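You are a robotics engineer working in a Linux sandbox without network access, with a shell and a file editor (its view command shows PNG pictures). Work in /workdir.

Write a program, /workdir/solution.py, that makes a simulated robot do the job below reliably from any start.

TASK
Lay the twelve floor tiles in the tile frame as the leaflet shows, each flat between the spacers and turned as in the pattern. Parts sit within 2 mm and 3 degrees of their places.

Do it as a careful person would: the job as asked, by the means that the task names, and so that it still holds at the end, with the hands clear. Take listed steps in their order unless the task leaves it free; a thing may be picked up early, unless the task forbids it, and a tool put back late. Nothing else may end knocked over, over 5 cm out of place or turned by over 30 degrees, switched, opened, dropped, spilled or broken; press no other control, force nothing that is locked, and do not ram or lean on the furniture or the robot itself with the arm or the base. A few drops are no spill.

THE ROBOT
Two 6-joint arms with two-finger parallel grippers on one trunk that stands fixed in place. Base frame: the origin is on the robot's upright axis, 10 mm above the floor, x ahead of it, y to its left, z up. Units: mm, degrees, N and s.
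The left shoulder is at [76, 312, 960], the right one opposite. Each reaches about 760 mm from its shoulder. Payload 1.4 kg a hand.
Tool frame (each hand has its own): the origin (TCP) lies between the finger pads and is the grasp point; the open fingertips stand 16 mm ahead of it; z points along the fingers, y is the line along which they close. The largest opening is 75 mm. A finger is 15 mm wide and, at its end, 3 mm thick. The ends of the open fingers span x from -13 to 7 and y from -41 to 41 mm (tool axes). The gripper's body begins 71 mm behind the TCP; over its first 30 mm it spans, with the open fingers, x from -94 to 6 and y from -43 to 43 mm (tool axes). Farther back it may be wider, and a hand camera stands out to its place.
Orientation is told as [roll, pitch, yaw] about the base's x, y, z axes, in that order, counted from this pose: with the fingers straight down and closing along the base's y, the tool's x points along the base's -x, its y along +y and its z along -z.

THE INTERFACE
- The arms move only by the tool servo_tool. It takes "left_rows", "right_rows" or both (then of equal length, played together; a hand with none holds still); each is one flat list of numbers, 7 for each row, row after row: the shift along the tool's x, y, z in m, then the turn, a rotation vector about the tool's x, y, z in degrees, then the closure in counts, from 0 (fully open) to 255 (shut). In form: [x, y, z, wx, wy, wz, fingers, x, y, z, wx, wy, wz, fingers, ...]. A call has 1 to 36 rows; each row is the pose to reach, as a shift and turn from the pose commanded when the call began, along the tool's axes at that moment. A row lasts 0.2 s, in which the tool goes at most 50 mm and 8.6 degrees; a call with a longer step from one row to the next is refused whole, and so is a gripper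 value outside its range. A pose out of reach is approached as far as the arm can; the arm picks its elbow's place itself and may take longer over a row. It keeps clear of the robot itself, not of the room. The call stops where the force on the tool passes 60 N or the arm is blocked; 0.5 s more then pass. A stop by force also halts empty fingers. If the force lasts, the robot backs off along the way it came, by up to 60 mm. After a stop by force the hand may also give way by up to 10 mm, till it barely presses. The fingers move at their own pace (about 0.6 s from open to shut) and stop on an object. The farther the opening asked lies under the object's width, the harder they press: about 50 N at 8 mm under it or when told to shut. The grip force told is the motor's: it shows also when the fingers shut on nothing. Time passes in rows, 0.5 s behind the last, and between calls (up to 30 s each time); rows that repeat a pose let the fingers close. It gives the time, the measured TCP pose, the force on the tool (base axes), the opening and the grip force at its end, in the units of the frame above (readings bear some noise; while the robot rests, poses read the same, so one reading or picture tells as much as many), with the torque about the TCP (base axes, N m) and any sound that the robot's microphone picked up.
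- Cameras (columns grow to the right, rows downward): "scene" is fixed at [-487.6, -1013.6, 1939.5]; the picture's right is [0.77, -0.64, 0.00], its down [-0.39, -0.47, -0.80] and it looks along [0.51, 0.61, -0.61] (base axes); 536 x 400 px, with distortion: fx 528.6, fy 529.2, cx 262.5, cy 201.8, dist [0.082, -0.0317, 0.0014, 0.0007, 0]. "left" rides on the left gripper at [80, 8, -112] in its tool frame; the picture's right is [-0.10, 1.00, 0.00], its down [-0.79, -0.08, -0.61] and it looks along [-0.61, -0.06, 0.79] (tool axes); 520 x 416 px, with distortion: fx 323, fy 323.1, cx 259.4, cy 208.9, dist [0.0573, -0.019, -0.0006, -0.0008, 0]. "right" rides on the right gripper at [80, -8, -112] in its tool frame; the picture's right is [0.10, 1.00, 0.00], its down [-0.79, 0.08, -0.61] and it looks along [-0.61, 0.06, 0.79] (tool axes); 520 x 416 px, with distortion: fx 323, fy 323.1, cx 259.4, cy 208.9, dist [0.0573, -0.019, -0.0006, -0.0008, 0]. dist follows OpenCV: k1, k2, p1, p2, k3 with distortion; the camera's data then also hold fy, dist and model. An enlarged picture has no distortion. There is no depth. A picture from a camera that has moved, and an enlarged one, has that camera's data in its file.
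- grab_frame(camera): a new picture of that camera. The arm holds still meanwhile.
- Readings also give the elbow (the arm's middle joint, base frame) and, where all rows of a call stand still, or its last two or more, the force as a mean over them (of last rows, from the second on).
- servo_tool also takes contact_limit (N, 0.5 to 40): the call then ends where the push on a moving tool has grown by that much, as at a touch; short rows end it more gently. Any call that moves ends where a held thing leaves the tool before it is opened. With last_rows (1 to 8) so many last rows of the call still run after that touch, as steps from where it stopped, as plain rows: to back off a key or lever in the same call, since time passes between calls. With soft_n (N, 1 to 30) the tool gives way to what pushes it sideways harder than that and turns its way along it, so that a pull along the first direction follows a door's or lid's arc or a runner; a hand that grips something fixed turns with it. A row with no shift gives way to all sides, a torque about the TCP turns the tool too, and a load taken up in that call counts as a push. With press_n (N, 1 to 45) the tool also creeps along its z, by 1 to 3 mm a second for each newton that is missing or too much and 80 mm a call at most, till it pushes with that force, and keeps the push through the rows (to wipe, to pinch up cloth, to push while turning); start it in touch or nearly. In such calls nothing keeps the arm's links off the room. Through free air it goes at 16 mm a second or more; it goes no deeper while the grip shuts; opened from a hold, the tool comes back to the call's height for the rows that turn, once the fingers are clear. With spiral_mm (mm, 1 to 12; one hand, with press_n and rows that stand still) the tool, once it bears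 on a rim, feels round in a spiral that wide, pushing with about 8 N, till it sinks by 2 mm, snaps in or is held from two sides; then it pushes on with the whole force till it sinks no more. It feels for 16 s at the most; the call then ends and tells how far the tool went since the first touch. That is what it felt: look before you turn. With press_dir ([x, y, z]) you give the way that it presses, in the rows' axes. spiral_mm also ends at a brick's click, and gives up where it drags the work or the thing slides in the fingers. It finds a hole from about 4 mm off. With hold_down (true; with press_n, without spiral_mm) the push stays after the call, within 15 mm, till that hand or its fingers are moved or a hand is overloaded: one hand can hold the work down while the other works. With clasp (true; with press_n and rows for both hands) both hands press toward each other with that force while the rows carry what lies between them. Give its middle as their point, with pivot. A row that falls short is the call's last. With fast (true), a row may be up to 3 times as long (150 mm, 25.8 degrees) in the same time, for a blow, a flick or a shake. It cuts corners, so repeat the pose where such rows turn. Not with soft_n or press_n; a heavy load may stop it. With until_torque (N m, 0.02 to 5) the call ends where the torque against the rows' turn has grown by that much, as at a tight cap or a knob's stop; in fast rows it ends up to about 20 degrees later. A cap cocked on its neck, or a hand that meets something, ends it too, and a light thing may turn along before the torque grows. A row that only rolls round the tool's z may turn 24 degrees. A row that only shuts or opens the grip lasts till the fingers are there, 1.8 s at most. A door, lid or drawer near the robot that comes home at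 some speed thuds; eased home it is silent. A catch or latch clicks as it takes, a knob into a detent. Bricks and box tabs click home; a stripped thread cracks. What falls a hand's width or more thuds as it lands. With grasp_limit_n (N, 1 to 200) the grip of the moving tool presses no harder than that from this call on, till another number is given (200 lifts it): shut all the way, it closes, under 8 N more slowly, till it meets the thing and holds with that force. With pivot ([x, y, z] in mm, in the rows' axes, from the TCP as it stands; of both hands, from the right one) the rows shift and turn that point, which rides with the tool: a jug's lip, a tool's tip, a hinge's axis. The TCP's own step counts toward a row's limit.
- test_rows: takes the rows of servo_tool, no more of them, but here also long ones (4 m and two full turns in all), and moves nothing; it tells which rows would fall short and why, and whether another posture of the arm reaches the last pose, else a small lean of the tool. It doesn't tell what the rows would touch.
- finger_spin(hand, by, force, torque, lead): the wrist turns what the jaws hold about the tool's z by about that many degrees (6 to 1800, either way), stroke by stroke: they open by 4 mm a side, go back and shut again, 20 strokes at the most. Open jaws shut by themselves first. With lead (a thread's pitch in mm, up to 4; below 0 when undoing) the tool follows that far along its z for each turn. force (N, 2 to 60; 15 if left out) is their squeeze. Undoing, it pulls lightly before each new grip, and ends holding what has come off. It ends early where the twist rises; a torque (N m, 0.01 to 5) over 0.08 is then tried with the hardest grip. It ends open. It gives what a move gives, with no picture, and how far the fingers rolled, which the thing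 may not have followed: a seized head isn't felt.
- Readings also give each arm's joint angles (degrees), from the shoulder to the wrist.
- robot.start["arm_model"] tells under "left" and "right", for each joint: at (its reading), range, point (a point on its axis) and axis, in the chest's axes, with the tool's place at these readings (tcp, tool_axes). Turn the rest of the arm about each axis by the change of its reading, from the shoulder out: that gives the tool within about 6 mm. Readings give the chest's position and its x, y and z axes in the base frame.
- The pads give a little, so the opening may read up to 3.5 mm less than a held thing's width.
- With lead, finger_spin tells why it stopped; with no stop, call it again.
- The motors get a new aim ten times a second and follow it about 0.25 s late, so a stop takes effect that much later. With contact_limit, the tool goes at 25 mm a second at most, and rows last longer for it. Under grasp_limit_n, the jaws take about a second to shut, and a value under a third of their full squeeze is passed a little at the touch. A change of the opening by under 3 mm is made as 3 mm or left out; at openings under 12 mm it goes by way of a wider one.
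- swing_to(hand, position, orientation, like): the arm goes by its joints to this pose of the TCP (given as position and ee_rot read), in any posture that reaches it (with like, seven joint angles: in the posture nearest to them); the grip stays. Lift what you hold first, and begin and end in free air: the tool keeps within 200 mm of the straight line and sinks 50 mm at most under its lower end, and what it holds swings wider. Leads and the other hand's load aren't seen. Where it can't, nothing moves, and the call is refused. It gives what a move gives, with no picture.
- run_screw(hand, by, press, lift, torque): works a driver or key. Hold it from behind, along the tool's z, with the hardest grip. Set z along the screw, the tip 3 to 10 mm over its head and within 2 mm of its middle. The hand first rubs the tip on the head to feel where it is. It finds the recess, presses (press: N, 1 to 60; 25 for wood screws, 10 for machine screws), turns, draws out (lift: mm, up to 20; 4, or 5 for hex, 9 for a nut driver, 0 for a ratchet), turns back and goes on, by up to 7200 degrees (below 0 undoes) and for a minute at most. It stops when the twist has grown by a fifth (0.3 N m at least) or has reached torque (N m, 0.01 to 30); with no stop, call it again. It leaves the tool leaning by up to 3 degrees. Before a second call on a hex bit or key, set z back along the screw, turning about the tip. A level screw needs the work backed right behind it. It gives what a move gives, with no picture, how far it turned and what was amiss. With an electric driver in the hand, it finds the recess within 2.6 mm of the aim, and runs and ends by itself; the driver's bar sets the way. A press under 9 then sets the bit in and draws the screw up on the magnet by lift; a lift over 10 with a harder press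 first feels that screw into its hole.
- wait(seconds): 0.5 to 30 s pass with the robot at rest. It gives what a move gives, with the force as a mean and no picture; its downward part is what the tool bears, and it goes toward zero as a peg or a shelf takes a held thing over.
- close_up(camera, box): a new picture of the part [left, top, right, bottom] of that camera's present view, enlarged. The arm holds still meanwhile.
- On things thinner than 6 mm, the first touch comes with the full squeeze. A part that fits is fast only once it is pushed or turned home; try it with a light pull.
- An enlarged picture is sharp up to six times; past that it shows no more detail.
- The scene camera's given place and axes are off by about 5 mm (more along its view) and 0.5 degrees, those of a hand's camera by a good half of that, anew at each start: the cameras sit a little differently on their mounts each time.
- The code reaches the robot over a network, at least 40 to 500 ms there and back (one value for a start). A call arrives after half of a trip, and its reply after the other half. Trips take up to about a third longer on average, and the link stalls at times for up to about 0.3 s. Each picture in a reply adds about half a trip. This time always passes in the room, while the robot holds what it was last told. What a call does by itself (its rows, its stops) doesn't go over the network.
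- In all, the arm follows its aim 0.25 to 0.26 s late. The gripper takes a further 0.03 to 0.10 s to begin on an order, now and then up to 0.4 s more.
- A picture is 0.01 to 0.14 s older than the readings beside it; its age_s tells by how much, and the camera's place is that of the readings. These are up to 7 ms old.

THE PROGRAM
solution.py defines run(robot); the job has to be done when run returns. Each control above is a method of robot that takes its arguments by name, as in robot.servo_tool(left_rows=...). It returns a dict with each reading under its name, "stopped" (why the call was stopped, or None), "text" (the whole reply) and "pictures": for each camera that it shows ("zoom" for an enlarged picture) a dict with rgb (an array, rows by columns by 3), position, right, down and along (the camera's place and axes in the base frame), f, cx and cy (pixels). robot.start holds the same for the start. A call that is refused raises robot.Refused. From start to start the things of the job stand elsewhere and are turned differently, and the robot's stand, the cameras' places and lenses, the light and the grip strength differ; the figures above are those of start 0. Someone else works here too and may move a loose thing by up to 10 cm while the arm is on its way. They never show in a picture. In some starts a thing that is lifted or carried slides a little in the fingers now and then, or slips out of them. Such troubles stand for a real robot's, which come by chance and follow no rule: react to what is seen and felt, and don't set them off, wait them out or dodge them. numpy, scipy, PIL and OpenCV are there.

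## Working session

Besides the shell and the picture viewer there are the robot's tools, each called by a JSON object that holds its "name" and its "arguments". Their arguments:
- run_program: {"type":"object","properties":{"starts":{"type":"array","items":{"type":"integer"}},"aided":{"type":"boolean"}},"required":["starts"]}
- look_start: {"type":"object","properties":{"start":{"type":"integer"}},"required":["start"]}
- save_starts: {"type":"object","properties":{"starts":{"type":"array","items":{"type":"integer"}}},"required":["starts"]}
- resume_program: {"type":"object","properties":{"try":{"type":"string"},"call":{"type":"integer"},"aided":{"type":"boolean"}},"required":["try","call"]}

Start 0 reads:
time_s: 0.0
left_position: [323.5, 523.1, 949.6]
left_ee_rot: [0.9, -0.2, 0.6]
left_force: [-0.9, -0.8, -0.6]
left_moment: [0.02, -0.03, 0.01]
left_width: 75.0
left_gripper_force: 0.0
left_joint angles: [-35.7, 23.5, 0.0, 83.0, 72.9, 90.6, -35.1]
left_elbow: [162.1, 373.1, 1201.9]
right_position: [266.7, -463.3, 981.5]
right_ee_rot: [-0.3, 0.0, -0.5]
right_force: [-0.7, 0.5, 0.8]
right_moment: [-0.01, -0.01, 0.0]
right_width: 75.0
right_gripper_force: 0.2
right_joint angles: [-33.0, 5.8, 0.0, 98.1, 75.9, 90.3, -32.5]
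right_elbow: [99.1, -325.1, 1223.0]
chest position: [-0.0, -0.1, 960.0]
chest axes: [[1.0, -0.0002, 0.0], [0.0002, 1.0, 0.0], [0.0, 0.0, 1.0]]
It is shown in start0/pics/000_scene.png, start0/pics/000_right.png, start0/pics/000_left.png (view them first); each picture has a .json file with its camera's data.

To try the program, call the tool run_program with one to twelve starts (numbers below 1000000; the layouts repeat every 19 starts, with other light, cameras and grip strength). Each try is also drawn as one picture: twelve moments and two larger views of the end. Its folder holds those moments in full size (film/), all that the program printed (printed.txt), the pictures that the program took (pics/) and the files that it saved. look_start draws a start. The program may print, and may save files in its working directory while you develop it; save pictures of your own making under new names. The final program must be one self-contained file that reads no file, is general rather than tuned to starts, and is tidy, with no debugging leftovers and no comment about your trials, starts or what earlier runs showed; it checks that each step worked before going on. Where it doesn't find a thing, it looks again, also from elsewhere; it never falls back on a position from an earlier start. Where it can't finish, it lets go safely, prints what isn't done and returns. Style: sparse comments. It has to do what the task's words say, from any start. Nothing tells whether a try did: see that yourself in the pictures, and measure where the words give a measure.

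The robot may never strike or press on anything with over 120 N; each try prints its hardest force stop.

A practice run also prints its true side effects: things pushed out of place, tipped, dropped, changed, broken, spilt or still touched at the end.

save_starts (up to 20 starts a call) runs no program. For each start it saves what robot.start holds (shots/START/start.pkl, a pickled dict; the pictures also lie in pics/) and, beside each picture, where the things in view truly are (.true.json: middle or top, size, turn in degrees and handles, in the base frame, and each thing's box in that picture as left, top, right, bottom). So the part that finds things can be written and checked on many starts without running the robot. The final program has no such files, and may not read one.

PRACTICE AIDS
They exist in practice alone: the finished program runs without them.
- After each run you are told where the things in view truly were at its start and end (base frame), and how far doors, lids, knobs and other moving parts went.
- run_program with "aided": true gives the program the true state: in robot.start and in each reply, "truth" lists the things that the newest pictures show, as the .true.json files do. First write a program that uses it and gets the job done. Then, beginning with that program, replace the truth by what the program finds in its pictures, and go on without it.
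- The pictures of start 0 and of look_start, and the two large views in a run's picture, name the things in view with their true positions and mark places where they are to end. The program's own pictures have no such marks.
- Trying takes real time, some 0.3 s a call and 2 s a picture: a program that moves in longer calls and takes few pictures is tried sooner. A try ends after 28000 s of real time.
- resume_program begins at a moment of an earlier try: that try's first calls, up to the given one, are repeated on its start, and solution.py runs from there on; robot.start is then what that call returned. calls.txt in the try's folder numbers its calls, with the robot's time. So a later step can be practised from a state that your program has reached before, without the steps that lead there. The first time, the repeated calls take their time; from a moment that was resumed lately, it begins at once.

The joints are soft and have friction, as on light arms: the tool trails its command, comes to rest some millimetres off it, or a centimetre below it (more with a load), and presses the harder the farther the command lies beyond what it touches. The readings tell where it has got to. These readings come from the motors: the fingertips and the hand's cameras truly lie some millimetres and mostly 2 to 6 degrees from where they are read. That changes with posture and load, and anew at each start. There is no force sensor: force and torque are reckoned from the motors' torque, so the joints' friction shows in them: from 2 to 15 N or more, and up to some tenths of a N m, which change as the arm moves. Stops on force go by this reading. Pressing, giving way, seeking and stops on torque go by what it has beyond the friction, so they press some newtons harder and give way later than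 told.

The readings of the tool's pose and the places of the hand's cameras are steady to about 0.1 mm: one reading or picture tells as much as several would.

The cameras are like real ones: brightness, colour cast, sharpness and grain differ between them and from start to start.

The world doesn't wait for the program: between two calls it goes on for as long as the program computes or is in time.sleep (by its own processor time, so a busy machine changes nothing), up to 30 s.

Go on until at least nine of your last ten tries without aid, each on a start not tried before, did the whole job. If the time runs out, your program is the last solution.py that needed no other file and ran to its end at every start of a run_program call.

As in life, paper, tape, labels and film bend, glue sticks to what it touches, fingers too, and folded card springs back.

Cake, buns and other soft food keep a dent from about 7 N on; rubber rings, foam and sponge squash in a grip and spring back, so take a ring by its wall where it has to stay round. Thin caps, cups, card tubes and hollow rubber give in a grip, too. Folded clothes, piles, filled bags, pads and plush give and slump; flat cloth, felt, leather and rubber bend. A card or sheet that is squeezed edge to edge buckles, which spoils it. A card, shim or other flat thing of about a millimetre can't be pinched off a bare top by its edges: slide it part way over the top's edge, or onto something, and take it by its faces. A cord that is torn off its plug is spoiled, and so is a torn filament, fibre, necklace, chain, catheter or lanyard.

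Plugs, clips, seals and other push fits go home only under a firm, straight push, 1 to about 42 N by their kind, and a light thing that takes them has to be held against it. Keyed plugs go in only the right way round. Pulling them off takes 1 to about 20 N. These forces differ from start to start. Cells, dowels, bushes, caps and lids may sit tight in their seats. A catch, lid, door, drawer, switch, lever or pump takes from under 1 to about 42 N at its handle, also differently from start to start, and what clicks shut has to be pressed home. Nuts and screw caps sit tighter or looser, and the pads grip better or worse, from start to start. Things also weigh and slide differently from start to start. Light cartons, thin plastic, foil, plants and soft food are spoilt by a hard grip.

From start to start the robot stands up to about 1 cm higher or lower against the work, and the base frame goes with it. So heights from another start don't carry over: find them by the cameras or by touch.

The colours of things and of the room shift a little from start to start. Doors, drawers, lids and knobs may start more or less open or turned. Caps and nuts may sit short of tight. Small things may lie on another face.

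```bash
cd /workdir; ls -laR . | head -50; cat start0/pics/*.json; nproc; free -g; python3 -c "import cv2, scipy, numpy; print(cv2.__version__, scipy.__version__, numpy.__version__)"
```

```text
.:
total 16
drwxr-xr-x  4 agent agent 4096 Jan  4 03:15 .
drwxr-xr-x 22 root  root  4096 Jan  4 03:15 ..
drwxr-xr-x  2 agent agent 4096 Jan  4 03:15 pics
drwxr-xr-x  3 agent agent 4096 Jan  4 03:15 start0

./pics:
total 8
drwxr-xr-x 2 agent agent 4096 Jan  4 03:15 .
drwxr-xr-x 4 agent agent 4096 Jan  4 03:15 ..

./start0:
total 12
drwxr-xr-x 3 agent agent 4096 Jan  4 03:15 .
drwxr-xr-x 4 agent agent 4096 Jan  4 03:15 ..
drwxr-xr-x 2 agent agent 4096 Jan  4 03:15 pics

./start0/pics:
total 912
drwxr-xr-x 2 agent agent   4096 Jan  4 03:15 .
drwxr-xr-x 3 agent agent   4096 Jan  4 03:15 ..
-rw-r--r-- 1 agent agent    275 Jan  1  1970 000_left.json
-rw-r--r-- 1 agent agent 264746 Jan  1  1970 000_left.png
-rw-r--r-- 1 agent agent    274 Jan  1  1970 000_right.json
-rw-r--r-- 1 agent agent 278780 Jan  1  1970 000_right.png
-rw-r--r-- 1 agent agent    275 Jan  1  1970 000_scene.json
-rw-r--r-- 1 agent agent 361775 Jan  1  1970 000_scene.png
{"position": [244.0, 529.2, 1061.7], "right": [0.0856, 0.9962, 0.015], "down": [0.7861, -0.0767, 0.6133], "along": [0.6122, -0.0407, -0.7897], "f": 323.0, "cx": 259.4, "cy": 208.9, "fy": 323.1, "dist": [0.0573, -0.019, -0.0006, -0.0008, 0], "model": "radial", "age_s": 0.094}{"position": [185.1, -469.6, 1092.8], "right": [-0.0899, 0.9959, -0.006], "down": [0.7881, 0.0748, 0.611], "along": [0.609, 0.0502, -0.7916], "f": 323.0, "cx": 259.4, "cy": 208.9, "fy": 323.1, "dist": [0.0573, -0.019, -0.0006, -0.0008, 0], "model": "radial", "age_s": 0.081}{"position": [-487.6, -1013.6, 1939.5], "right": [0.7687, -0.6396, 0.0], "down": [-0.3877, -0.466, -0.7953],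 "along": [0.5086, 0.6114, -0.6062], "f": 528.6, "cx": 262.5, "cy": 201.8, "fy": 529.2, "dist": [0.082, -0.0317, 0.0014, 0.0007, 0], "model": "radial", "age_s": 0.101}2
               total        used        free      shared  buff/cache   available
Mem:               3           0           3           0           0           3
Swap:              0           0           0
4.12.0 1.16.1 2.3.5
```

View /workdir/start0/pics/000_scene.png

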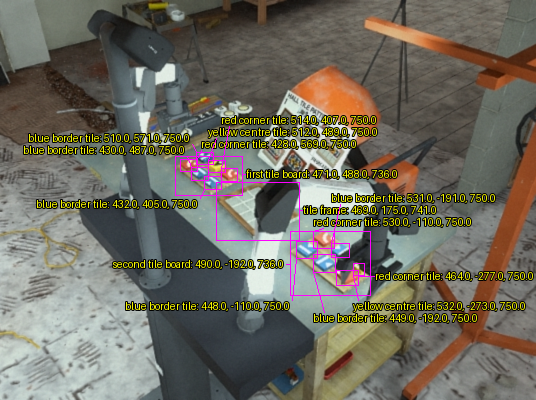

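View /workdir/start0/pics/000_right.png

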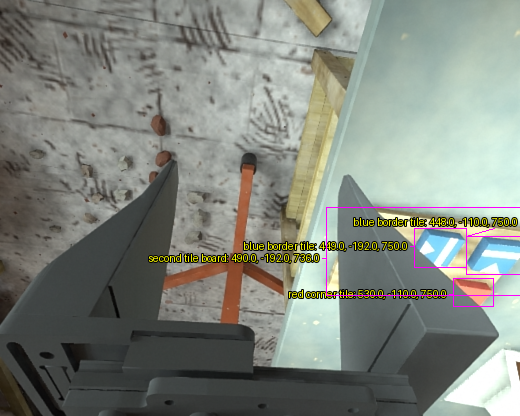

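View /workdir/start0/pics/000_left.png

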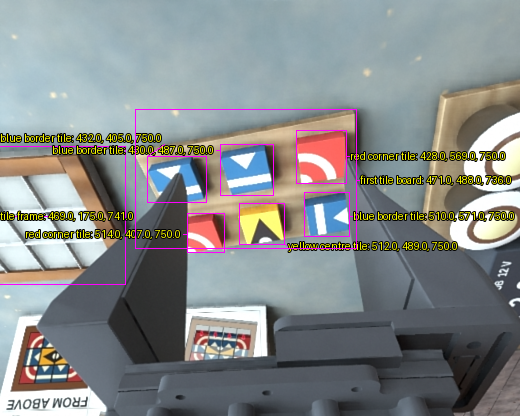

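{"name": "save_starts", "arguments": {"starts": [0,1,2,3,4,5,6,7,8,9,10,11,12,13,14,15,16,17,18]}}

```text
shots/0: start.pkl, pics/000_scene.true.json, pics/000_right.true.json, pics/000_left.true.json
shots/1: start.pkl, pics/000_scene.true.json, pics/000_right.true.json, pics/000_left.true.json
shots/2: start.pkl, pics/000_scene.true.json, pics/000_right.true.json, pics/000_left.true.json
shots/3: start.pkl, pics/000_scene.true.json, pics/000_right.true.json, pics/000_left.true.json
shots/4: start.pkl, pics/000_scene.true.json, pics/000_right.true.json, pics/000_left.true.json
shots/5: start.pkl, pics/000_scene.true.json, pics/000_right.true.json, pics/000_left.true.json
shots/6: start.pkl, pics/000_scene.true.json, pics/000_right.true.json, pics/000_left.true.json
shots/7: start.pkl, pics/000_scene.true.json, pics/000_right.true.json, pics/000_left.true.json
shots/8: start.pkl, pics/000_scene.true.json, pics/000_right.true.json, pics/000_left.true.json
shots/9: start.pkl, pics/000_scene.true.json, pics/000_right.true.json, pics/000_left.true.json
shots/10: start.pkl, pics/000_scene.true.json, pics/000_right.true.json, pics/000_left.true.json
shots/11: start.pkl, pics/000_scene.true.json, pics/000_right.true.json, pics/000_left.true.json
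shots/12: start.pkl, pics/000_scene.true.json, pics/000_right.true.json, pics/000_left.true.json
shots/13: start.pkl, pics/000_scene.true.json, pics/000_right.true.json, pics/000_left.true.json
shots/14: start.pkl, pics/000_scene.true.json, pics/000_right.true.json, pics/000_left.true.json
shots/15: start.pkl, pics/000_scene.true.json, pics/000_right.true.json, pics/000_left.true.json
shots/16: start.pkl, pics/000_scene.true.json, pics/000_right.true.json, pics/000_left.true.json
shots/17: start.pkl, pics/000_scene.true.json, pics/000_right.true.json, pics/000_left.true.json
shots/18: start.pkl, pics/000_scene.true.json, pics/000_right.true.json, pics/000_left.true.json
```

{"name": "look_start", "arguments": {"start": 1}}

```text
time_s: 0.0
left_position: [283.1, 431.3, 963.0]
left_ee_rot: [0.0, 1.1, 0.5]
left_force: [0.5, -0.1, 0.7]
left_moment: [0.0, 0.04, 0.03]
left_width: 75.0
left_gripper_force: 0.1
left_joint angles: [-26.0, 6.7, 0.0, 101.6, 72.8, 90.5, -25.5]
left_elbow: [106.1, 322.0, 1222.2]
right_position: [238.8, -491.7, 984.5]
right_ee_rot: [-0.6, 0.0, -0.6]
right_force: [0.1, -0.1, 0.6]
right_moment: [-0.04, -0.02, -0.02]
right_width: 75.0
right_gripper_force: 0.1
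right_joint angles: [-40.6, 4.5, 0.0, 98.9, 76.2, 90.4, -40.0]
right_elbow: [91.1, -326.1, 1223.0]
chest position: [0.0, 0.2, 960.1]
chest axes: [[1.0, 0.0, 0.0], [0.0, 1.0, 0.0], [0.0, 0.0, 1.0]]
pictures: runs/002_start1/pics/000_scene.png, runs/002_start1/pics/000_right.png, runs/002_start1/pics/000_left.png
```

```bash
cd /workdir; ls shots/0 shots/0/pics; cat shots/0/pics/000_scene.true.json; echo; python3 -c "
import pickle
d=pickle.load(open('shots/0/start.pkl','rb'))
for k,v in d.items():
    if k=='pictures':
        for c,p in v.items(): print(c,{a:(b if a!='rgb' else b.shape) for a,b in p.items()})
    else: print(k,':',v)
"
```

```text
shots/0:
pics
start.pkl

shots/0/pics:
000_left.json
000_left.png
000_left.true.json
000_right.json
000_right.png
000_right.true.json
000_scene.json
000_scene.png
000_scene.true.json
{"time_s": 0.0, "things": [{"name": "tile frame", "centre": [469.0, 175.0, 741.0], "size": [252.0, 199.0, 21.0], "yaw": -96.0, "tilt": 0, "foot_top_z": [730.0, 751.0], "box": [216, 182, 299, 240]}, {"name": "red corner tile", "centre": [530.0, -110.0, 750.0], "size": [49.0, 49.0, 16.0], "yaw": -1.0, "tilt": 0, "foot_top_z": [742.0, 758.0], "box": [313, 231, 334, 248]}, {"name": "blue border tile", "centre": [430.0, 487.0, 750.0], "size": [49.0, 49.0, 16.0], "yaw": -89.0, "tilt": 0, "foot_top_z": [742.0, 758.0], "box": [191, 167, 208, 180]}, {"name": "blue border tile", "centre": [531.0, -191.0, 750.0], "size": [49.0, 49.0, 16.0], "yaw": -177.0, "tilt": 0, "foot_top_z": [742.0, 758.0], "box": [331, 243, 349, 257]}, {"name": "red corner tile", "centre": [428.0, 569.0, 750.0], "size": [49.0, 49.0, 16.0], "yaw": 0.0, "tilt": 0, "foot_top_z": [742.0, 758.0], "box": [180, 159, 197, 171]}, {"name": "blue border tile", "centre": [432.0, 405.0, 750.0], "size":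 [49.0, 49.0, 16.0], "yaw": -88.0, "tilt": 0, "foot_top_z": [742.0, 758.0], "box": [204, 176, 221, 189]}, {"name": "yellow centre tile", "centre": [532.0, -273.0, 750.0], "size": [49.0, 49.0, 16.0], "yaw": -1.0, "tilt": 0, "foot_top_z": [742.0, 758.0], "box": [353, 263, 364, 275]}, {"name": "yellow centre tile", "centre": [512.0, 489.0, 750.0], "size": [49.0, 49.0, 16.0], "yaw": 1.0, "tilt": 0, "foot_top_z": [742.0, 758.0], "box": [208, 160, 225, 172]}, {"name": "blue border tile", "centre": [448.0, -110.0, 750.0], "size": [49.0, 49.0, 16.0], "yaw": 93.0, "tilt": 0, "foot_top_z": [742.0, 758.0], "box": [296, 241, 317, 258]}, {"name": "red corner tile", "centre": [464.0, -277.0, 750.0], "size": [49.0, 49.0, 16.0], "yaw": 168.0, "tilt": 0, "foot_top_z": [742.0, 758.0], "box": [336, 270, 358, 285]}, {"name": "blue border tile", "centre": [510.0, 571.0, 750.0], "size": [49.0, 49.0, 16.0], "yaw": -178.0, "tilt": 0, "foot_top_z": [742.0, 758.0], "box": [196, 152, 213, 164]}, {"name": "blue border tile", "centre": [449.0, -192.0, 750.0], "size": [49.0, 49.0, 16.0], "yaw": -1.0, "tilt": 0, "foot_top_z": [742.0, 758.0], "box": [313, 254, 335, 272]}, {"name": "red corner tile", "centre": [514.0, 407.0, 750.0], "size": [49.0, 49.0, 16.0], "yaw": 1.0, "tilt": 0, "foot_top_z": [742.0, 758.0], "box": [221, 168, 237, 181]}, {"name": "first tile board", "centre": [471.0, 488.0, 736.0], "size": [240.0, 160.0, 12.0], "yaw": -89.0, "tilt": 0, "foot_top_z": [730.0, 742.0], "box": [175, 156, 242, 195]}, {"name": "second tile board", "centre": [490.0, -192.0, 736.0], "size": [240.0, 160.0, 12.0], "yaw": -89.0, "tilt": 0, "foot_top_z": [730.0, 742.0], "box": [290, 231, 370, 295]}]}
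stopped : None
text : time_s: 0.0
left_position: [323.5, 523.1, 949.6]
left_ee_rot: [0.9, -0.2, 0.6]
left_force: [-0.9, -0.8, -0.6]
left_moment: [0.02, -0.03, 0.01]
left_width: 75.0
left_gripper_force: 0.0
left_joint angles: [-35.7, 23.5, 0.0, 83.0, 72.9, 90.6, -35.1]
left_elbow: [162.1, 373.1, 1201.9]
right_position: [266.7, -463.3, 981.5]
right_ee_rot: [-0.3, 0.0, -0.5]
right_force: [-0.7, 0.5, 0.8]
right_moment: [-0.01, -0.01, 0.0]
right_width: 75.0
right_gripper_force: 0.2
right_joint angles: [-33.0, 5.8, 0.0, 98.1, 75.9, 90.3, -32.5]
right_elbow: [99.1, -325.1, 1223.0]
chest position: [-0.0, -0.1, 960.0]
chest axes: [[1.0, -0.0002, 0.0], [0.0002, 1.0, 0.0], [0.0, 0.0, 1.0]]
time_s : 0.0
left_position : [323.5, 523.1, 949.6]
left_ee_rot : [0.9, -0.2, 0.6]
left_force : [-0.9, -0.8, -0.6]
left_moment : [0.02, -0.03, 0.01]
left_width : 75.0
left_gripper_force : 0.0
left_joint angles : [-35.7, 23.5, 0.0, 83.0, 72.9, 90.6, -35.1]
left_elbow : [162.1, 373.1, 1201.9]
right_position : [266.7, -463.3, 981.5]
right_ee_rot : [-0.3, 0.0, -0.5]
right_force : [-0.7, 0.5, 0.8]
right_moment : [-0.01, -0.01, 0.0]
right_width : 75.0
right_gripper_force : 0.2
right_joint angles : [-33.0, 5.8, 0.0, 98.1, 75.9, 90.3, -32.5]
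right_elbow : [99.1, -325.1, 1223.0]
chest position : [-0.0, -0.1, 960.0]
chest axes : [[1.0, -0.0002, 0.0], [0.0002, 1.0, 0.0], [0.0, 0.0, 1.0]]
scene {'position': array([ -487.6, -1013.6,  1939.5]), 'right': array([ 0.7687, -0.6396,  0.    ]), 'down': array([-0.3877, -0.466 , -0.7953]), 'along': array([ 0.5086,  0.6114, -0.6062]), 'f': 528.6, 'cx': 262.5, 'cy': 201.8, 'fy': 529.2, 'dist': array([ 0.082 , -0.0317,  0.0014,  0.0007,  0.    ]), 'model': 'radial', 'age_s': 0.101, 'rgb': (400, 536, 3)}
right {'position': array([ 185.1, -469.6, 1092.8]), 'right': array([-0.0899,  0.9959, -0.006 ]), 'down': array([0.7881, 0.0748, 0.611 ]), 'along': array([ 0.609 ,  0.0502, -0.7916]), 'f': 323.0, 'cx': 259.4, 'cy': 208.9, 'fy': 323.1, 'dist': array([ 0.0573, -0.019 , -0.0006, -0.0008,  0.    ]), 'model': 'radial', 'age_s': 0.081, 'rgb': (416, 520, 3)}
left {'position': array([ 244. ,  529.2, 1061.7]), 'right': array([0.0856, 0.9962, 0.015 ]), 'down': array([ 0.7861, -0.0767,  0.6133]), 'along': array([ 0.6122, -0.0407, -0.7897]), 'f': 323.0, 'cx': 259.4, 'cy': 208.9, 'fy': 323.1, 'dist': array([ 0.0573, -0.019 , -0.0006, -0.0008,  0.    ]), 'model': 'radial', 'age_s': 0.094, 'rgb': (416, 520, 3)}
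arm_model : {'left': {'at': [-35.75, 23.49, 0.0, 83.02, 72.85, 90.63, -35.12], 'range': [[-148.0, 173.0], [-88.0, 118.0], [0.0, 0.0], [2.0, 175.0], [-88.0, 88.0], [2.0, 178.0], [-118.0, 118.0]], 'point': [[60.0, 300.0, -40.9], [76.2, 311.7, 0.0], [76.2, 311.7, 0.0], [161.6, 373.1, 242.1], [366.1, 520.3, 230.0], [398.8, 543.9, 156.5], [366.9, 521.4, 120.8]], 'axis': [[0.0, 0.0, -1.0], [-0.5842, 0.8116, 0.0], [0.0, 0.0, 0.0], [-0.5842, 0.8116, 0.0], [-0.5842, 0.8116, 0.0], [0.8115, 0.5842, 0.0112], [-0.0027, -0.0154, 0.9999]], 'slides': [False, False, False, False, False, False, False], 'tcp': [323.2, 522.9, -10.4], 'tool_axes': [[-0.9999, -0.0111, -0.0029], [-0.0111, 0.9998, 0.0154], [0.0027, 0.0154, -0.9999]]}, 'right': {'at': [-32.97, 5.81, 0.0, 98.13, 75.92, 90.29, -32.48], 'range': [[-148.0, 173.0], [-88.0, 118.0], [0.0, 0.0], [2.0, 175.0], [-88.0, 88.0], [2.0, 178.0], [-118.0, 118.0]], 'point': [[60.0, -300.0, -40.9], [76.8, -310.9, 0.0], [76.8, -310.9, 0.0], [99.2, -325.4, 262.6], [310.8, -462.7, 261.9], [344.1, -484.3, 188.0], [311.0, -463.0, 152.6]], 'axis': [[0.0, 0.0, 1.0], [0.5442, 0.839, 0.0], [0.0, 0.0, 0.0], [0.5442, 0.839, 0.0], [0.5442, 0.839, 0.0], [-0.839, 0.5442, -0.0024], [-0.0008, -0.0056, -1.0]], 'slides': [False, False, False, False, False, False, False], 'tcp': [266.9, -463.3, 21.6], 'tool_axes': [[-1.0, 0.0086, 0.0007], [0.0086, 0.9999, -0.0056], [-0.0008, -0.0056, -1.0]]}}
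```

View /workdir/runs/002_start1/pics/000_scene.png

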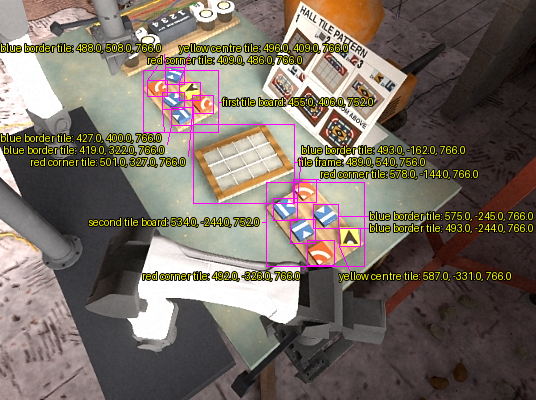

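```bash
cd /workdir; mkdir -p v; cat > mont.py <<'E'
import pickle,cv2,numpy as np,json
ims=[]
for s in range(19):
    d=pickle.load(open(f'shots/{s}/start.pkl','rb'))
    p=d['pictures']['scene']
    im=cv2.resize(p['rgb'][:,:,::-1],(536,400)).copy()
    cv2.putText(im,str(s),(5,25),0,0.9,(0,255,255),2)
    ims.append(im)
    t=json.load(open(f'shots/{s}/pics/000_scene.true.json'))['things']
    print(s,p['rgb'].shape,p['position'],p['f'],d['left_position'],d['right_position'], [(x['name'][:5],x['centre'],x['yaw'],x['size']) for x in t if 'frame' in x['name'] or 'board' in x['name']], len(t))
ims.append(ims[0]*0)
for k in range(0,20,6):
    sub=(ims[k:k+6]+[ims[-1]]*6)[:6]
    cv2.imwrite(f'v/scene_{k}.png',np.vstack([np.hstack(sub[:3]),np.hstack(sub[3:])]))
E
python3 mont.py
```

```text
0 (400, 536, 3) [ -487.6 -1013.6  1939.5] 528.6 [323.5, 523.1, 949.6] [266.7, -463.3, 981.5] [('tile ', [469.0, 175.0, 741.0], -96.0, [252.0, 199.0, 21.0]), ('first', [471.0, 488.0, 736.0], -89.0, [240.0, 160.0, 12.0]), ('secon', [490.0, -192.0, 736.0], -89.0, [240.0, 160.0, 12.0])] 15
1 (400, 536, 3) [ 145.5 -559.  1699.5] 371.5 [283.1, 431.3, 963.0] [238.8, -491.7, 984.5] [('tile ', [489.0, 54.0, 756.0], 172.0, [252.0, 199.0, 21.0]), ('first', [455.0, 406.0, 752.0], -87.0, [240.0, 160.0, 12.0]), ('secon', [534.0, -244.0, 752.0], -90.0, [240.0, 160.0, 12.0])] 15
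2 (400, 536, 3) [-376.6 -602.7 2265.5] 528.6 [282.2, 436.4, 1005.6] [278.3, -184.3, 1010.7] [('tile ', [505.0, 116.0, 753.0], -88.0, [252.0, 199.0, 21.0]), ('secon', [431.0, -255.0, 749.0], -97.0, [240.0, 160.0, 12.0]), ('first', [500.0, 430.0, 749.0], -98.0, [240.0, 160.0, 12.0])] 15
3 (400, 536, 3) [ -31.1 1067.  2188.8] 528.6 [296.2, 412.2, 966.7] [221.9, -508.2, 964.8] [('tile ', [530.0, 36.0, 758.0], -77.0, [252.0, 199.0, 21.0]), ('first', [505.0, 357.0, 754.0], -90.0, [240.0, 160.0, 12.0]), ('secon', [486.0, -307.0, 754.0], -94.0, [240.0, 160.0, 12.0])] 16
4 (400, 536, 3) [ 123.9 -384.  1673.5] 468.6 [253.6, 476.4, 988.9] [305.7, -129.8, 1008.1] [('tile ', [463.0, 204.0, 751.0], 171.0, [252.0, 199.0, 21.0]), ('first', [420.0, 523.0, 747.0], -90.0, [240.0, 160.0, 12.0]), ('secon', [459.0, -160.0, 747.0], -91.0, [240.0, 160.0, 12.0])] 15
5 (400, 536, 3) [ 108.5  771.1 1976.2] 504.0 [354.9, 483.2, 951.6] [352.8, -228.7, 992.1] [('tile ', [487.0, 77.0, 742.0], -62.0, [252.0, 199.0, 21.0]), ('first', [465.0, 431.0, 738.0], -94.0, [240.0, 160.0, 12.0]), ('secon', [441.0, -251.0, 738.0], -88.0, [240.0, 160.0, 12.0])] 15
6 (400, 536, 3) [-141.  -470.5 1969.2] 528.6 [298.6, 398.6, 980.0] [323.1, -224.4, 960.1] [('tile ', [559.0, 44.0, 751.0], 91.0, [252.0, 199.0, 21.0]), ('secon', [505.0, -367.0, 746.0], -105.0, [240.0, 160.0, 12.0]), ('first', [559.0, 321.0, 746.0], -95.0, [240.0, 160.0, 12.0])] 15
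7 (400, 536, 3) [ 110.9 -656.1 1979.9] 528.6 [294.4, 413.9, 957.6] [292.5, -264.4, 959.7] [('tile ', [500.0, 33.0, 751.0], 41.0, [252.0, 199.0, 21.0]), ('first', [488.0, 397.0, 746.0], -91.0, [240.0, 160.0, 12.0]), ('secon', [491.0, -301.0, 746.0], -123.0, [240.0, 160.0, 12.0])] 15
8 (400, 536, 3) [ 234.5 -634.  1661.8] 528.6 [287.7, 423.6, 951.3] [232.0, -496.2, 1008.1] [('tile ', [519.0, 44.0, 747.0], -95.0, [252.0, 199.0, 21.0]), ('first', [487.0, 399.0, 742.0], -89.0, [240.0, 160.0, 12.0]), ('secon', [488.0, -267.0, 742.0], -85.0, [240.0, 160.0, 12.0])] 15
9 (400, 536, 3) [  54.  -981.9 1561.8] 528.6 [285.0, 429.1, 959.4] [335.3, -205.9, 962.0] [('tile ', [486.0, 54.0, 754.0], -94.0, [252.0, 199.0, 21.0]), ('secon', [433.0, -243.0, 749.0], -96.0, [240.0, 160.0, 12.0]), ('first', [498.0, 398.0, 749.0], -96.0, [240.0, 160.0, 12.0])] 15
10 (400, 536, 3) [-288.6 -741.1 2168.5] 528.6 [349.4, 187.7, 967.4] [298.0, -148.9, 1016.6] [('tile ', [509.0, 154.0, 757.0], 16.0, [252.0, 199.0, 21.0]), ('secon', [504.0, -183.0, 753.0], -94.0, [240.0, 160.0, 12.0]), ('first', [512.0, 512.0, 753.0], -91.0, [240.0, 160.0, 12.0])] 15
11 (400, 536, 3) [ 236.8  717.6 1571.7] 350.2 [288.0, 423.1, 988.4] [364.3, -281.5, 956.7] [('tile ', [461.0, 85.0, 748.0], -90.0, [252.0, 199.0, 21.0]), ('secon', [427.0, -268.0, 744.0], -91.0, [240.0, 160.0, 12.0]), ('first', [489.0, 391.0, 744.0], -98.0, [240.0, 160.0, 12.0])] 16
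12 (400, 536, 3) [ -57.   775.2 1466.4] 438.2 [294.4, 160.2, 1010.2] [300.6, -142.3, 960.2] [('tile ', [521.0, 147.0, 751.0], 95.0, [252.0, 199.0, 21.0]), ('secon', [454.0, -160.0, 746.0], -82.0, [240.0, 160.0, 12.0])] 14
13 (400, 536, 3) [-596.7 1740.7 2076.8] 528.6 [309.1, 538.7, 957.9] [273.3, -449.0, 958.2] [('tile ', [463.0, 155.0, 749.0], 91.0, [252.0, 199.0, 21.0]), ('first', [428.0, 498.0, 745.0], -87.0, [240.0, 160.0, 12.0])] 15
14 (400, 536, 3) [ 104.9 -544.7 1654.3] 383.0 [257.2, 472.4, 1011.7] [271.0, -454.5, 959.3] [('tile ', [475.0, 189.0, 752.0], 69.0, [252.0, 199.0, 21.0]), ('first', [445.0, 502.0, 747.0], -84.0, [240.0, 160.0, 12.0]), ('secon', [506.0, -176.0, 747.0], -94.0, [240.0, 160.0, 12.0])] 15
15 (400, 536, 3) [-992.8 1275.2 2222.2] 528.6 [268.3, 455.5, 996.7] [286.5, -168.5, 1014.7] [('tile ', [458.0, 132.0, 751.0], 175.0, [252.0, 199.0, 21.0]), ('first', [421.0, 505.0, 747.0], -89.0, [240.0, 160.0, 12.0]), ('secon', [465.0, -201.0, 747.0], -101.0, [240.0, 160.0, 12.0])] 15
16 (400, 536, 3) [ -59.1 -641.1 1909.9] 528.6 [291.7, 411.1, 959.1] [311.7, -241.1, 989.6] [('tile ', [472.0, 68.0, 751.0], -66.0, [252.0, 199.0, 21.0]), ('secon', [403.0, -281.0, 747.0], -103.0, [240.0, 160.0, 12.0]), ('first', [476.0, 377.0, 747.0], -96.0, [240.0, 160.0, 12.0])] 15
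17 (400, 536, 3) [-122.   979.5 2205.2] 528.6 [302.7, 389.1, 958.1] [282.8, -275.4, 1026.9] [('tile ', [460.0, -7.0, 752.0], -92.0, [252.0, 199.0, 21.0]), ('first', [491.0, 329.0, 748.0], -96.0, [240.0, 160.0, 12.0]), ('secon', [414.0, -329.0, 748.0], -97.0, [240.0, 160.0, 12.0])] 16
18 (400, 536, 3) [  99.2 -557.8 1705.7] 528.6 [340.8, 502.5, 955.8] [306.5, -539.8, 954.6] [('tile ', [482.0, 135.0, 747.0], -114.0, [252.0, 199.0, 21.0]), ('first', [496.0, 443.0, 742.0], -91.0, [240.0, 160.0, 12.0]), ('secon', [494.0, -229.0, 742.0], -105.0, [240.0, 160.0, 12.0])] 15
```

View /workdir/v/scene_0.png

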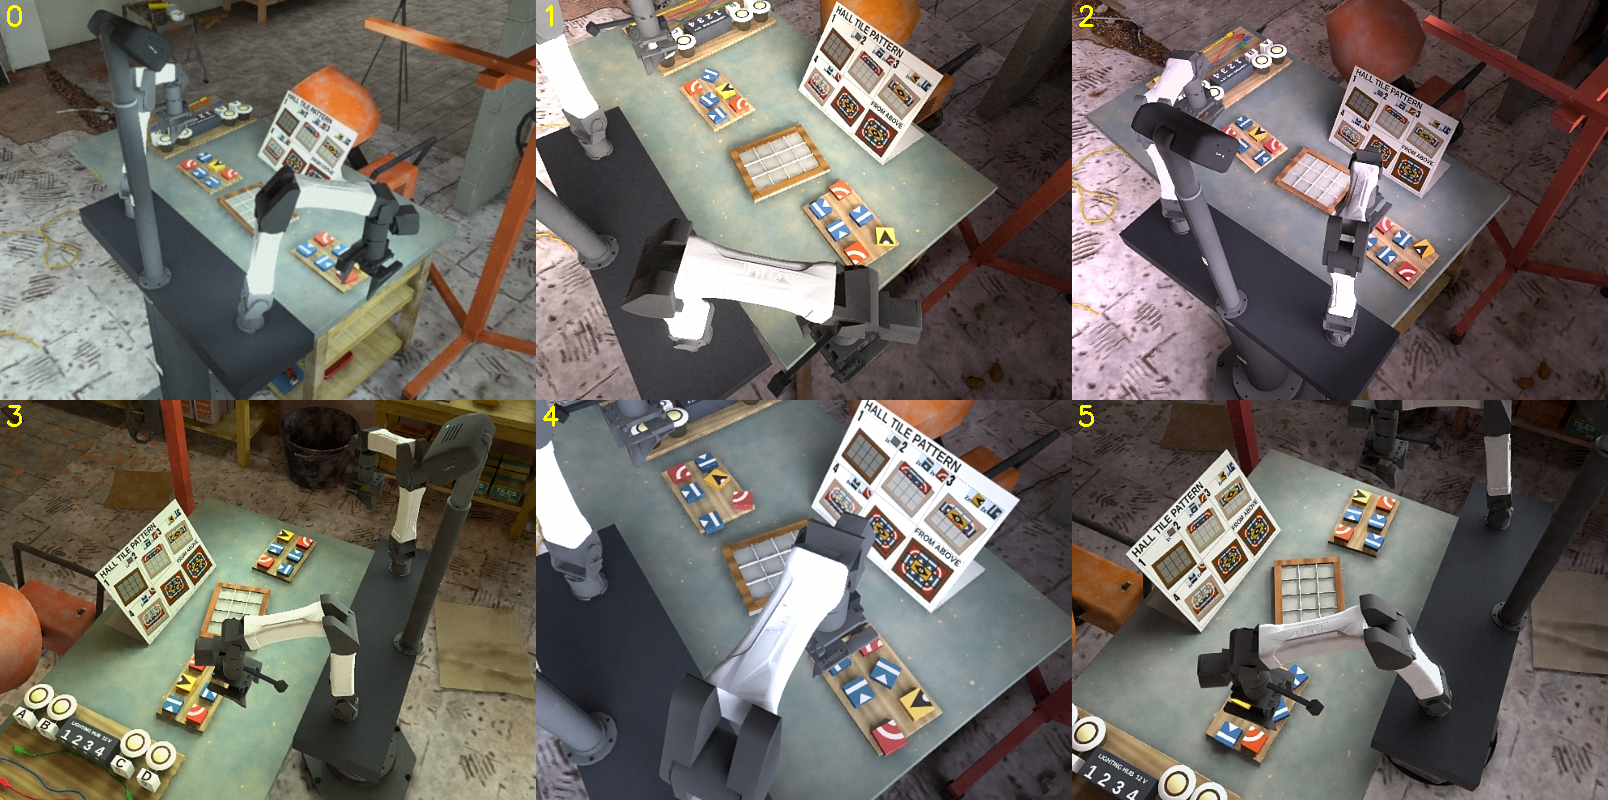

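View /workdir/v/scene_6.png

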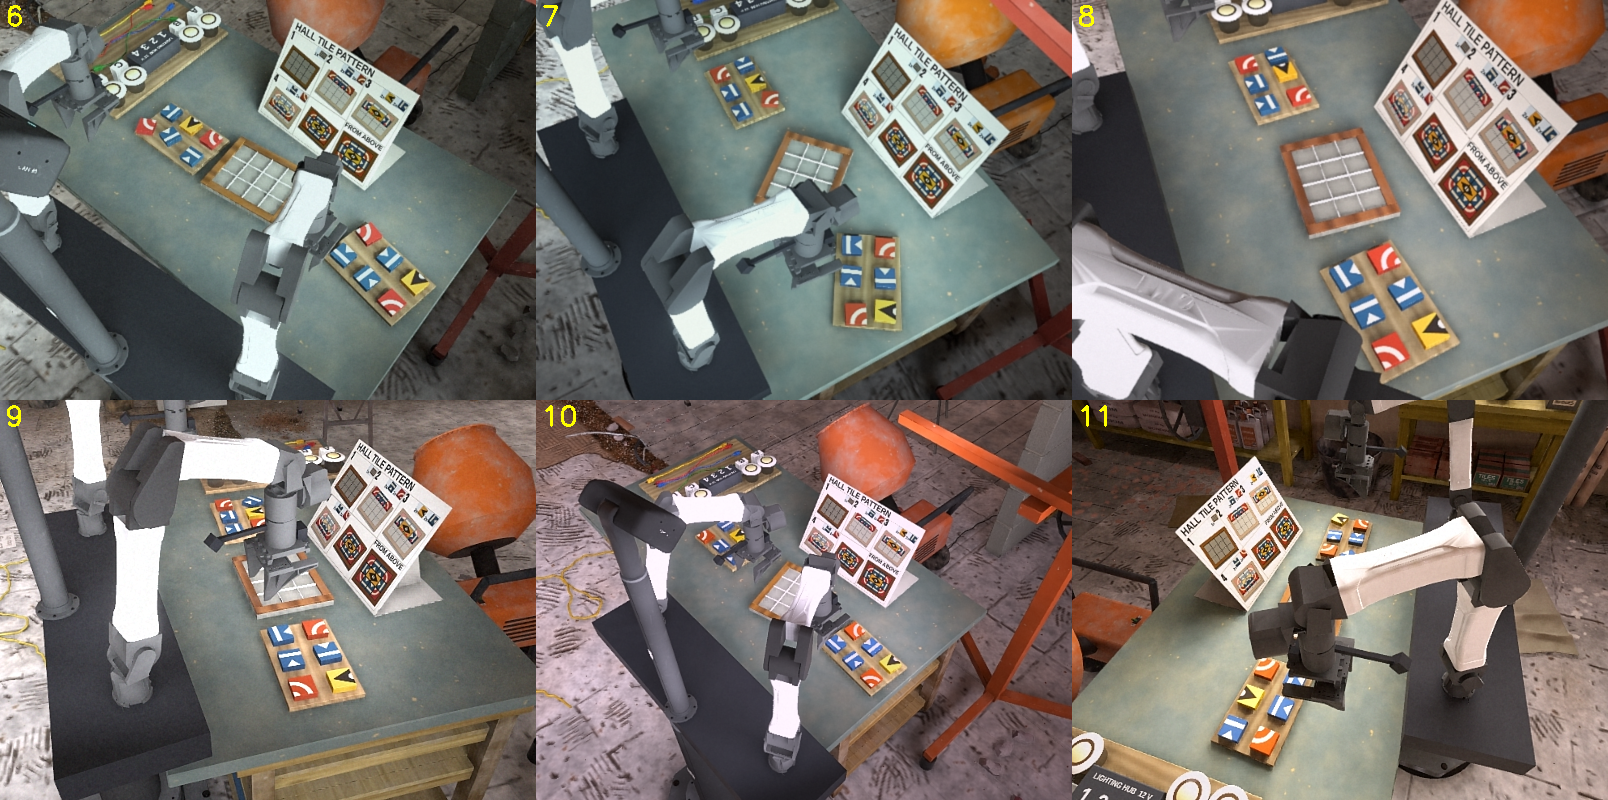

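View /workdir/v/scene_12.png

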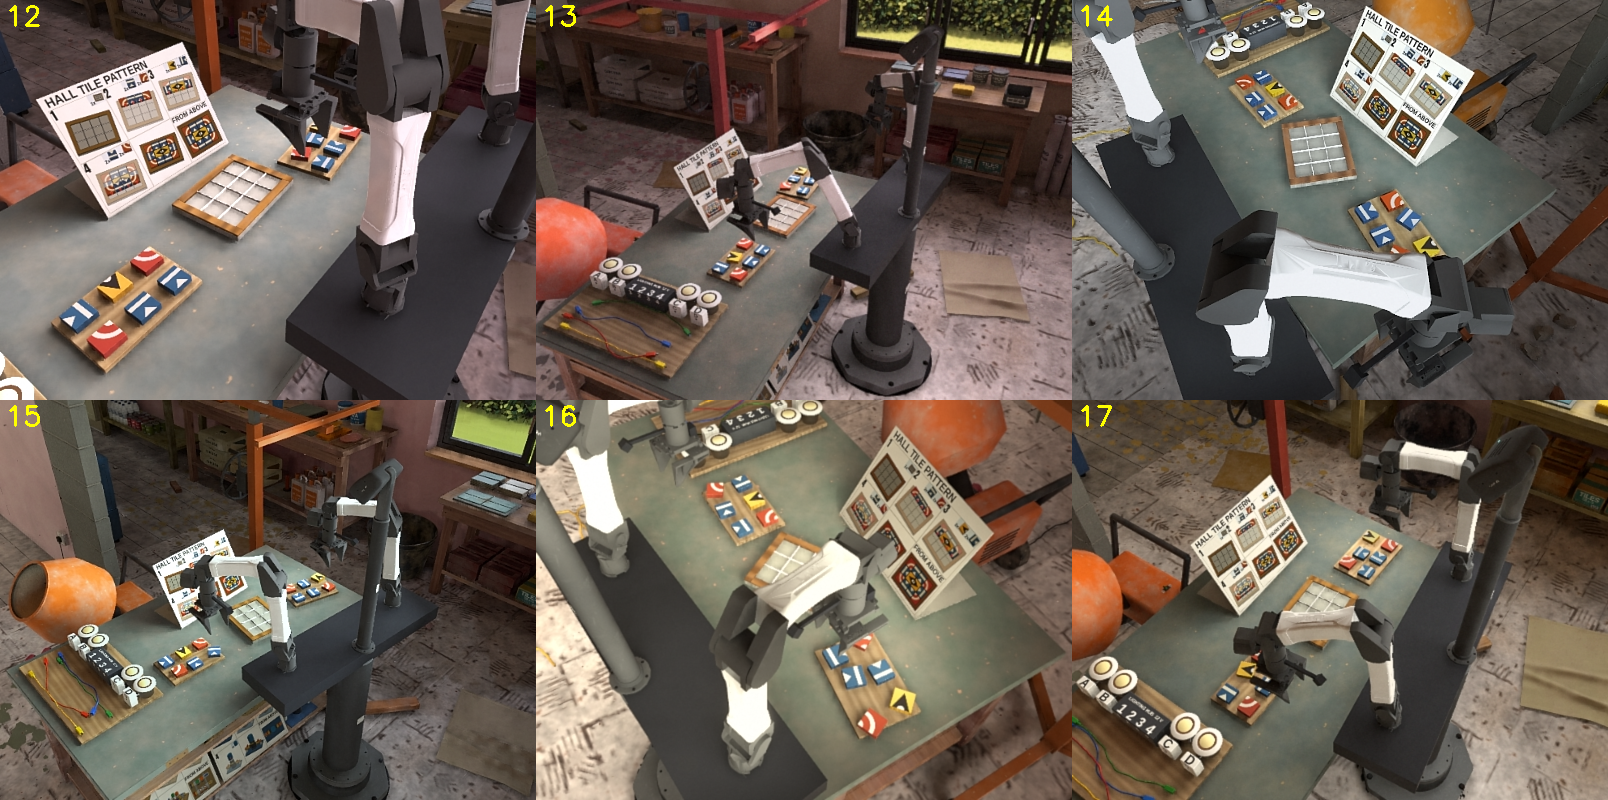

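```bash
cd /workdir; cat > solution.py <<'E'
import cv2, numpy as np
def run(robot):
    def sv(n,r):
        p=r['pictures']['zoom']; print(n,p['rgb'].shape,{k:v for k,v in p.items() if k!='rgb'}); print(r['text'])
    sv('leaf',robot.close_up(camera='scene',box=[290,0,520,240]))
    sv('leaf',robot.close_up(camera='scene',box=[300,20,420,140]))
    sv('leaf',robot.close_up(camera='scene',box=[360,50,500,190]))
    sv('leaf',robot.close_up(camera='scene',box=[360,150,460,240]))
    sv('frame',robot.close_up(camera='scene',box=[200,120,340,240]))
    sv('b',robot.close_up(camera='scene',box=[240,235,390,385]))
E
```

```text
(no output)
```

{"name": "run_program", "arguments": {"starts": [8], "aided": true}}

```text
start 8: the program ran to its end; ended at 3 s after 6 calls; force stops 0; side effects: none; picture: runs/003_start8/film.png
truly, at the start (base frame, mm): tile frame middle [519.0, 44.0, 747.0], turned -95.0 degrees; red corner tile middle [522.0, -182.0, 756.0], turned 3.0 degrees; blue border tile middle [446.0, 398.0, 756.0], turned -89.0 degrees; blue border tile middle [529.0, -264.0, 756.0], turned -173.0 degrees; red corner tile middle [445.0, 480.0, 756.0], turned 0.0 degrees; blue border tile middle [447.0, 316.0, 756.0], turned -88.0 degrees; yellow centre tile middle [535.0, -345.0, 756.0], turned 3.0 degrees; yellow centre tile middle [528.0, 413.0, 756.0], turned 91.0 degrees; blue border tile middle [441.0, -188.0, 756.0], turned 97.0 degrees; red corner tile middle [454.0, -352.0, 756.0], turned -86.0 degrees; blue border tile middle [527.0, 481.0, 756.0], turned -178.0 degrees; blue border tile middle [447.0, -270.0, 756.0], turned 3.0 degrees; red corner tile middle [529.0, 317.0, 756.0], turned 1.0 degrees; first tile board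 middle [487.0, 399.0, 742.0], turned -89.0 degrees; second tile board middle [488.0, -267.0, 742.0], turned -85.0 degrees
truly, at the end (base frame, mm): tile frame middle [519.0, 44.0, 747.0], turned -95.0 degrees; red corner tile middle [522.0, -182.0, 756.0], turned 3.0 degrees; blue border tile middle [446.0, 398.0, 756.0], turned -89.0 degrees; blue border tile middle [529.0, -264.0, 756.0], turned -173.0 degrees; red corner tile middle [445.0, 480.0, 756.0], turned 0.0 degrees; blue border tile middle [447.0, 316.0, 756.0], turned -88.0 degrees; yellow centre tile middle [535.0, -345.0, 756.0], turned 3.0 degrees; yellow centre tile middle [528.0, 413.0, 756.0], turned 91.0 degrees; blue border tile middle [441.0, -188.0, 756.0], turned 97.0 degrees; red corner tile middle [454.0, -352.0, 756.0], turned -86.0 degrees; blue border tile middle [527.0, 481.0, 756.0], turned -178.0 degrees; blue border tile middle [447.0, -270.0, 756.0], turned 3.0 degrees; red corner tile middle [529.0, 317.0, 756.0], turned 1.0 degrees; first tile board middle [487.0, 399.0, 742.0], turned -89.0 degrees; second tile board middle [488.0, -267.0, 742.0], turned -85.0 degrees
leaf (396, 536, 3) {'position': array([ 234.5, -634. , 1661.8]), 'right': array([ 0.9243, -0.3818,  0.    ]), 'down': array([-0.3079, -0.7454, -0.5912]), 'along': array([ 0.2257,  0.5464, -0.8065]), 'f': 879.9, 'cx': 84.7, 'cy': 332.1, 'age_s': 0.08}
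1.66 times; it has an f, cx and cy of its own
leaf (396, 536, 3) {'position': array([ 234.5, -634. , 1661.8]), 'right': array([ 0.9243, -0.3818,  0.    ]), 'down': array([-0.3079, -0.7454, -0.5912]), 'along': array([ 0.2257,  0.5464, -0.8065]), 'f': 1759.6, 'cx': -53.9, 'cy': 599.6, 'age_s': 0.094}
3.33 times; it has an f, cx and cy of its own
leaf (396, 536, 3) {'position': array([ 234.5, -634. , 1661.8]), 'right': array([ 0.9243, -0.3818,  0.    ]), 'down': array([-0.3079, -0.7454, -0.5912]), 'along': array([ 0.2257,  0.5464, -0.8065]), 'f': 1507.8, 'cx': -203.4, 'cy': 429.1, 'age_s': 0.097}
2.85 times; it has an f, cx and cy of its own
leaf (396, 536, 3) {'position': array([ 234.5, -634. , 1661.8]), 'right': array([ 0.9243, -0.3818,  0.    ]), 'down': array([-0.3079, -0.7454, -0.5912]), 'along': array([ 0.2257,  0.5464, -0.8065]), 'f': 2333.0, 'cx': -377.5, 'cy': 227.8, 'age_s': 0.11}
4.41 times; it has an f, cx and cy of its own
frame (396, 536, 3) {'position': array([ 234.5, -634. , 1661.8]), 'right': array([ 0.9243, -0.3818,  0.    ]), 'down': array([-0.3079, -0.7454, -0.5912]), 'along': array([ 0.2257,  0.5464, -0.8065]), 'f': 1746.6, 'cx': 243.3, 'cy': 269.4, 'age_s': 0.081}
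3.30 times; it has an f, cx and cy of its own
b (396, 536, 3) {'position': array([ 234.5, -634. , 1661.8]), 'right': array([ 0.9243, -0.3818,  0.    ]), 'down': array([-0.3079, -0.7454, -0.5912]), 'along': array([ 0.2257,  0.5464, -0.8065]), 'f': 1411.8, 'cx': 128.6, 'cy': -88.0, 'age_s': 0.094}
2.67 times; it has an f, cx and cy of its own
```

```bash
cd /workdir; ls -R runs/003_start8; cat runs/003_start8/calls.txt
```

```text
runs/003_start8:
calls.txt
film
film.png
pics
printed.txt
solution.py

runs/003_start8/film:
00_0s.png
01_0s.png
02_0s.png
03_0s.png
04_0s.png
05_0s.png
06_3s.png
07_3s.png
08_3s.png
09_3s.png
10_3s.png
11_3s.png

runs/003_start8/pics:
000_left.json
000_left.png
000_right.json
000_right.png
000_scene.json
000_scene.png
001_zoom.json
001_zoom.png
002_zoom.json
002_zoom.png
003_zoom.json
003_zoom.png
004_zoom.json
004_zoom.png
005_zoom.json
005_zoom.png
006_zoom.json
006_zoom.png
1 0.2 s close_up
2 0.7 s close_up
3 1.1 s close_up
4 1.6 s close_up
5 2.1 s close_up
6 2.6 s close_up
```

View /workdir/runs/003_start8/film.png

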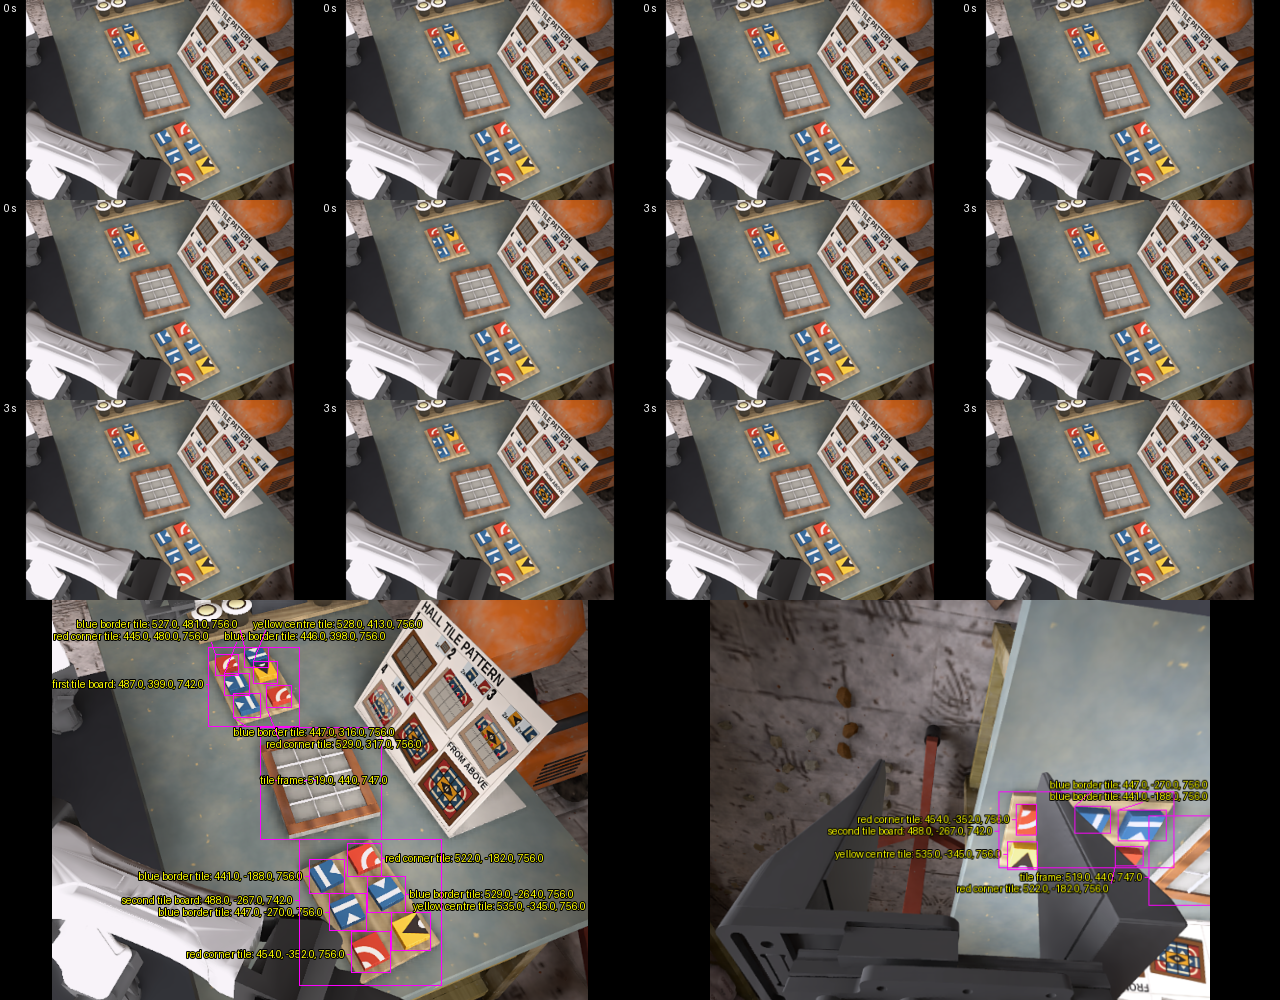

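```bash
cd /workdir; cat > m.py <<'E'
import sys,cv2,numpy as np
# usage: m.py out cols scale files...
out,cols,sc=sys.argv[1],int(sys.argv[2]),float(sys.argv[3])
ims=[cv2.imread(f) for f in sys.argv[4:]]
h=max(i.shape[0] for i in ims); w=max(i.shape[1] for i in ims)
o=[]
for i,f in zip(ims,sys.argv[4:]):
    c=np.zeros((h,w,3),np.uint8); c[:i.shape[0],:i.shape[1]]=i
    c=cv2.resize(c,None,fx=sc,fy=sc,interpolation=cv2.INTER_CUBIC if sc>1 else cv2.INTER_AREA)
    cv2.putText(c,f.split('/')[-1][:-4],(3,14),0,0.45,(0,255,0),1); o.append(c)
while len(o)%cols: o.append(o[0]*0)
cv2.imwrite(out,np.vstack([np.hstack(o[k:k+cols]) for k in range(0,len(o),cols)]))
E
python3 m.py v/a.png 3 1.2 runs/003_start8/pics/00[1-6]_zoom.png
```

```text
(no output)
```

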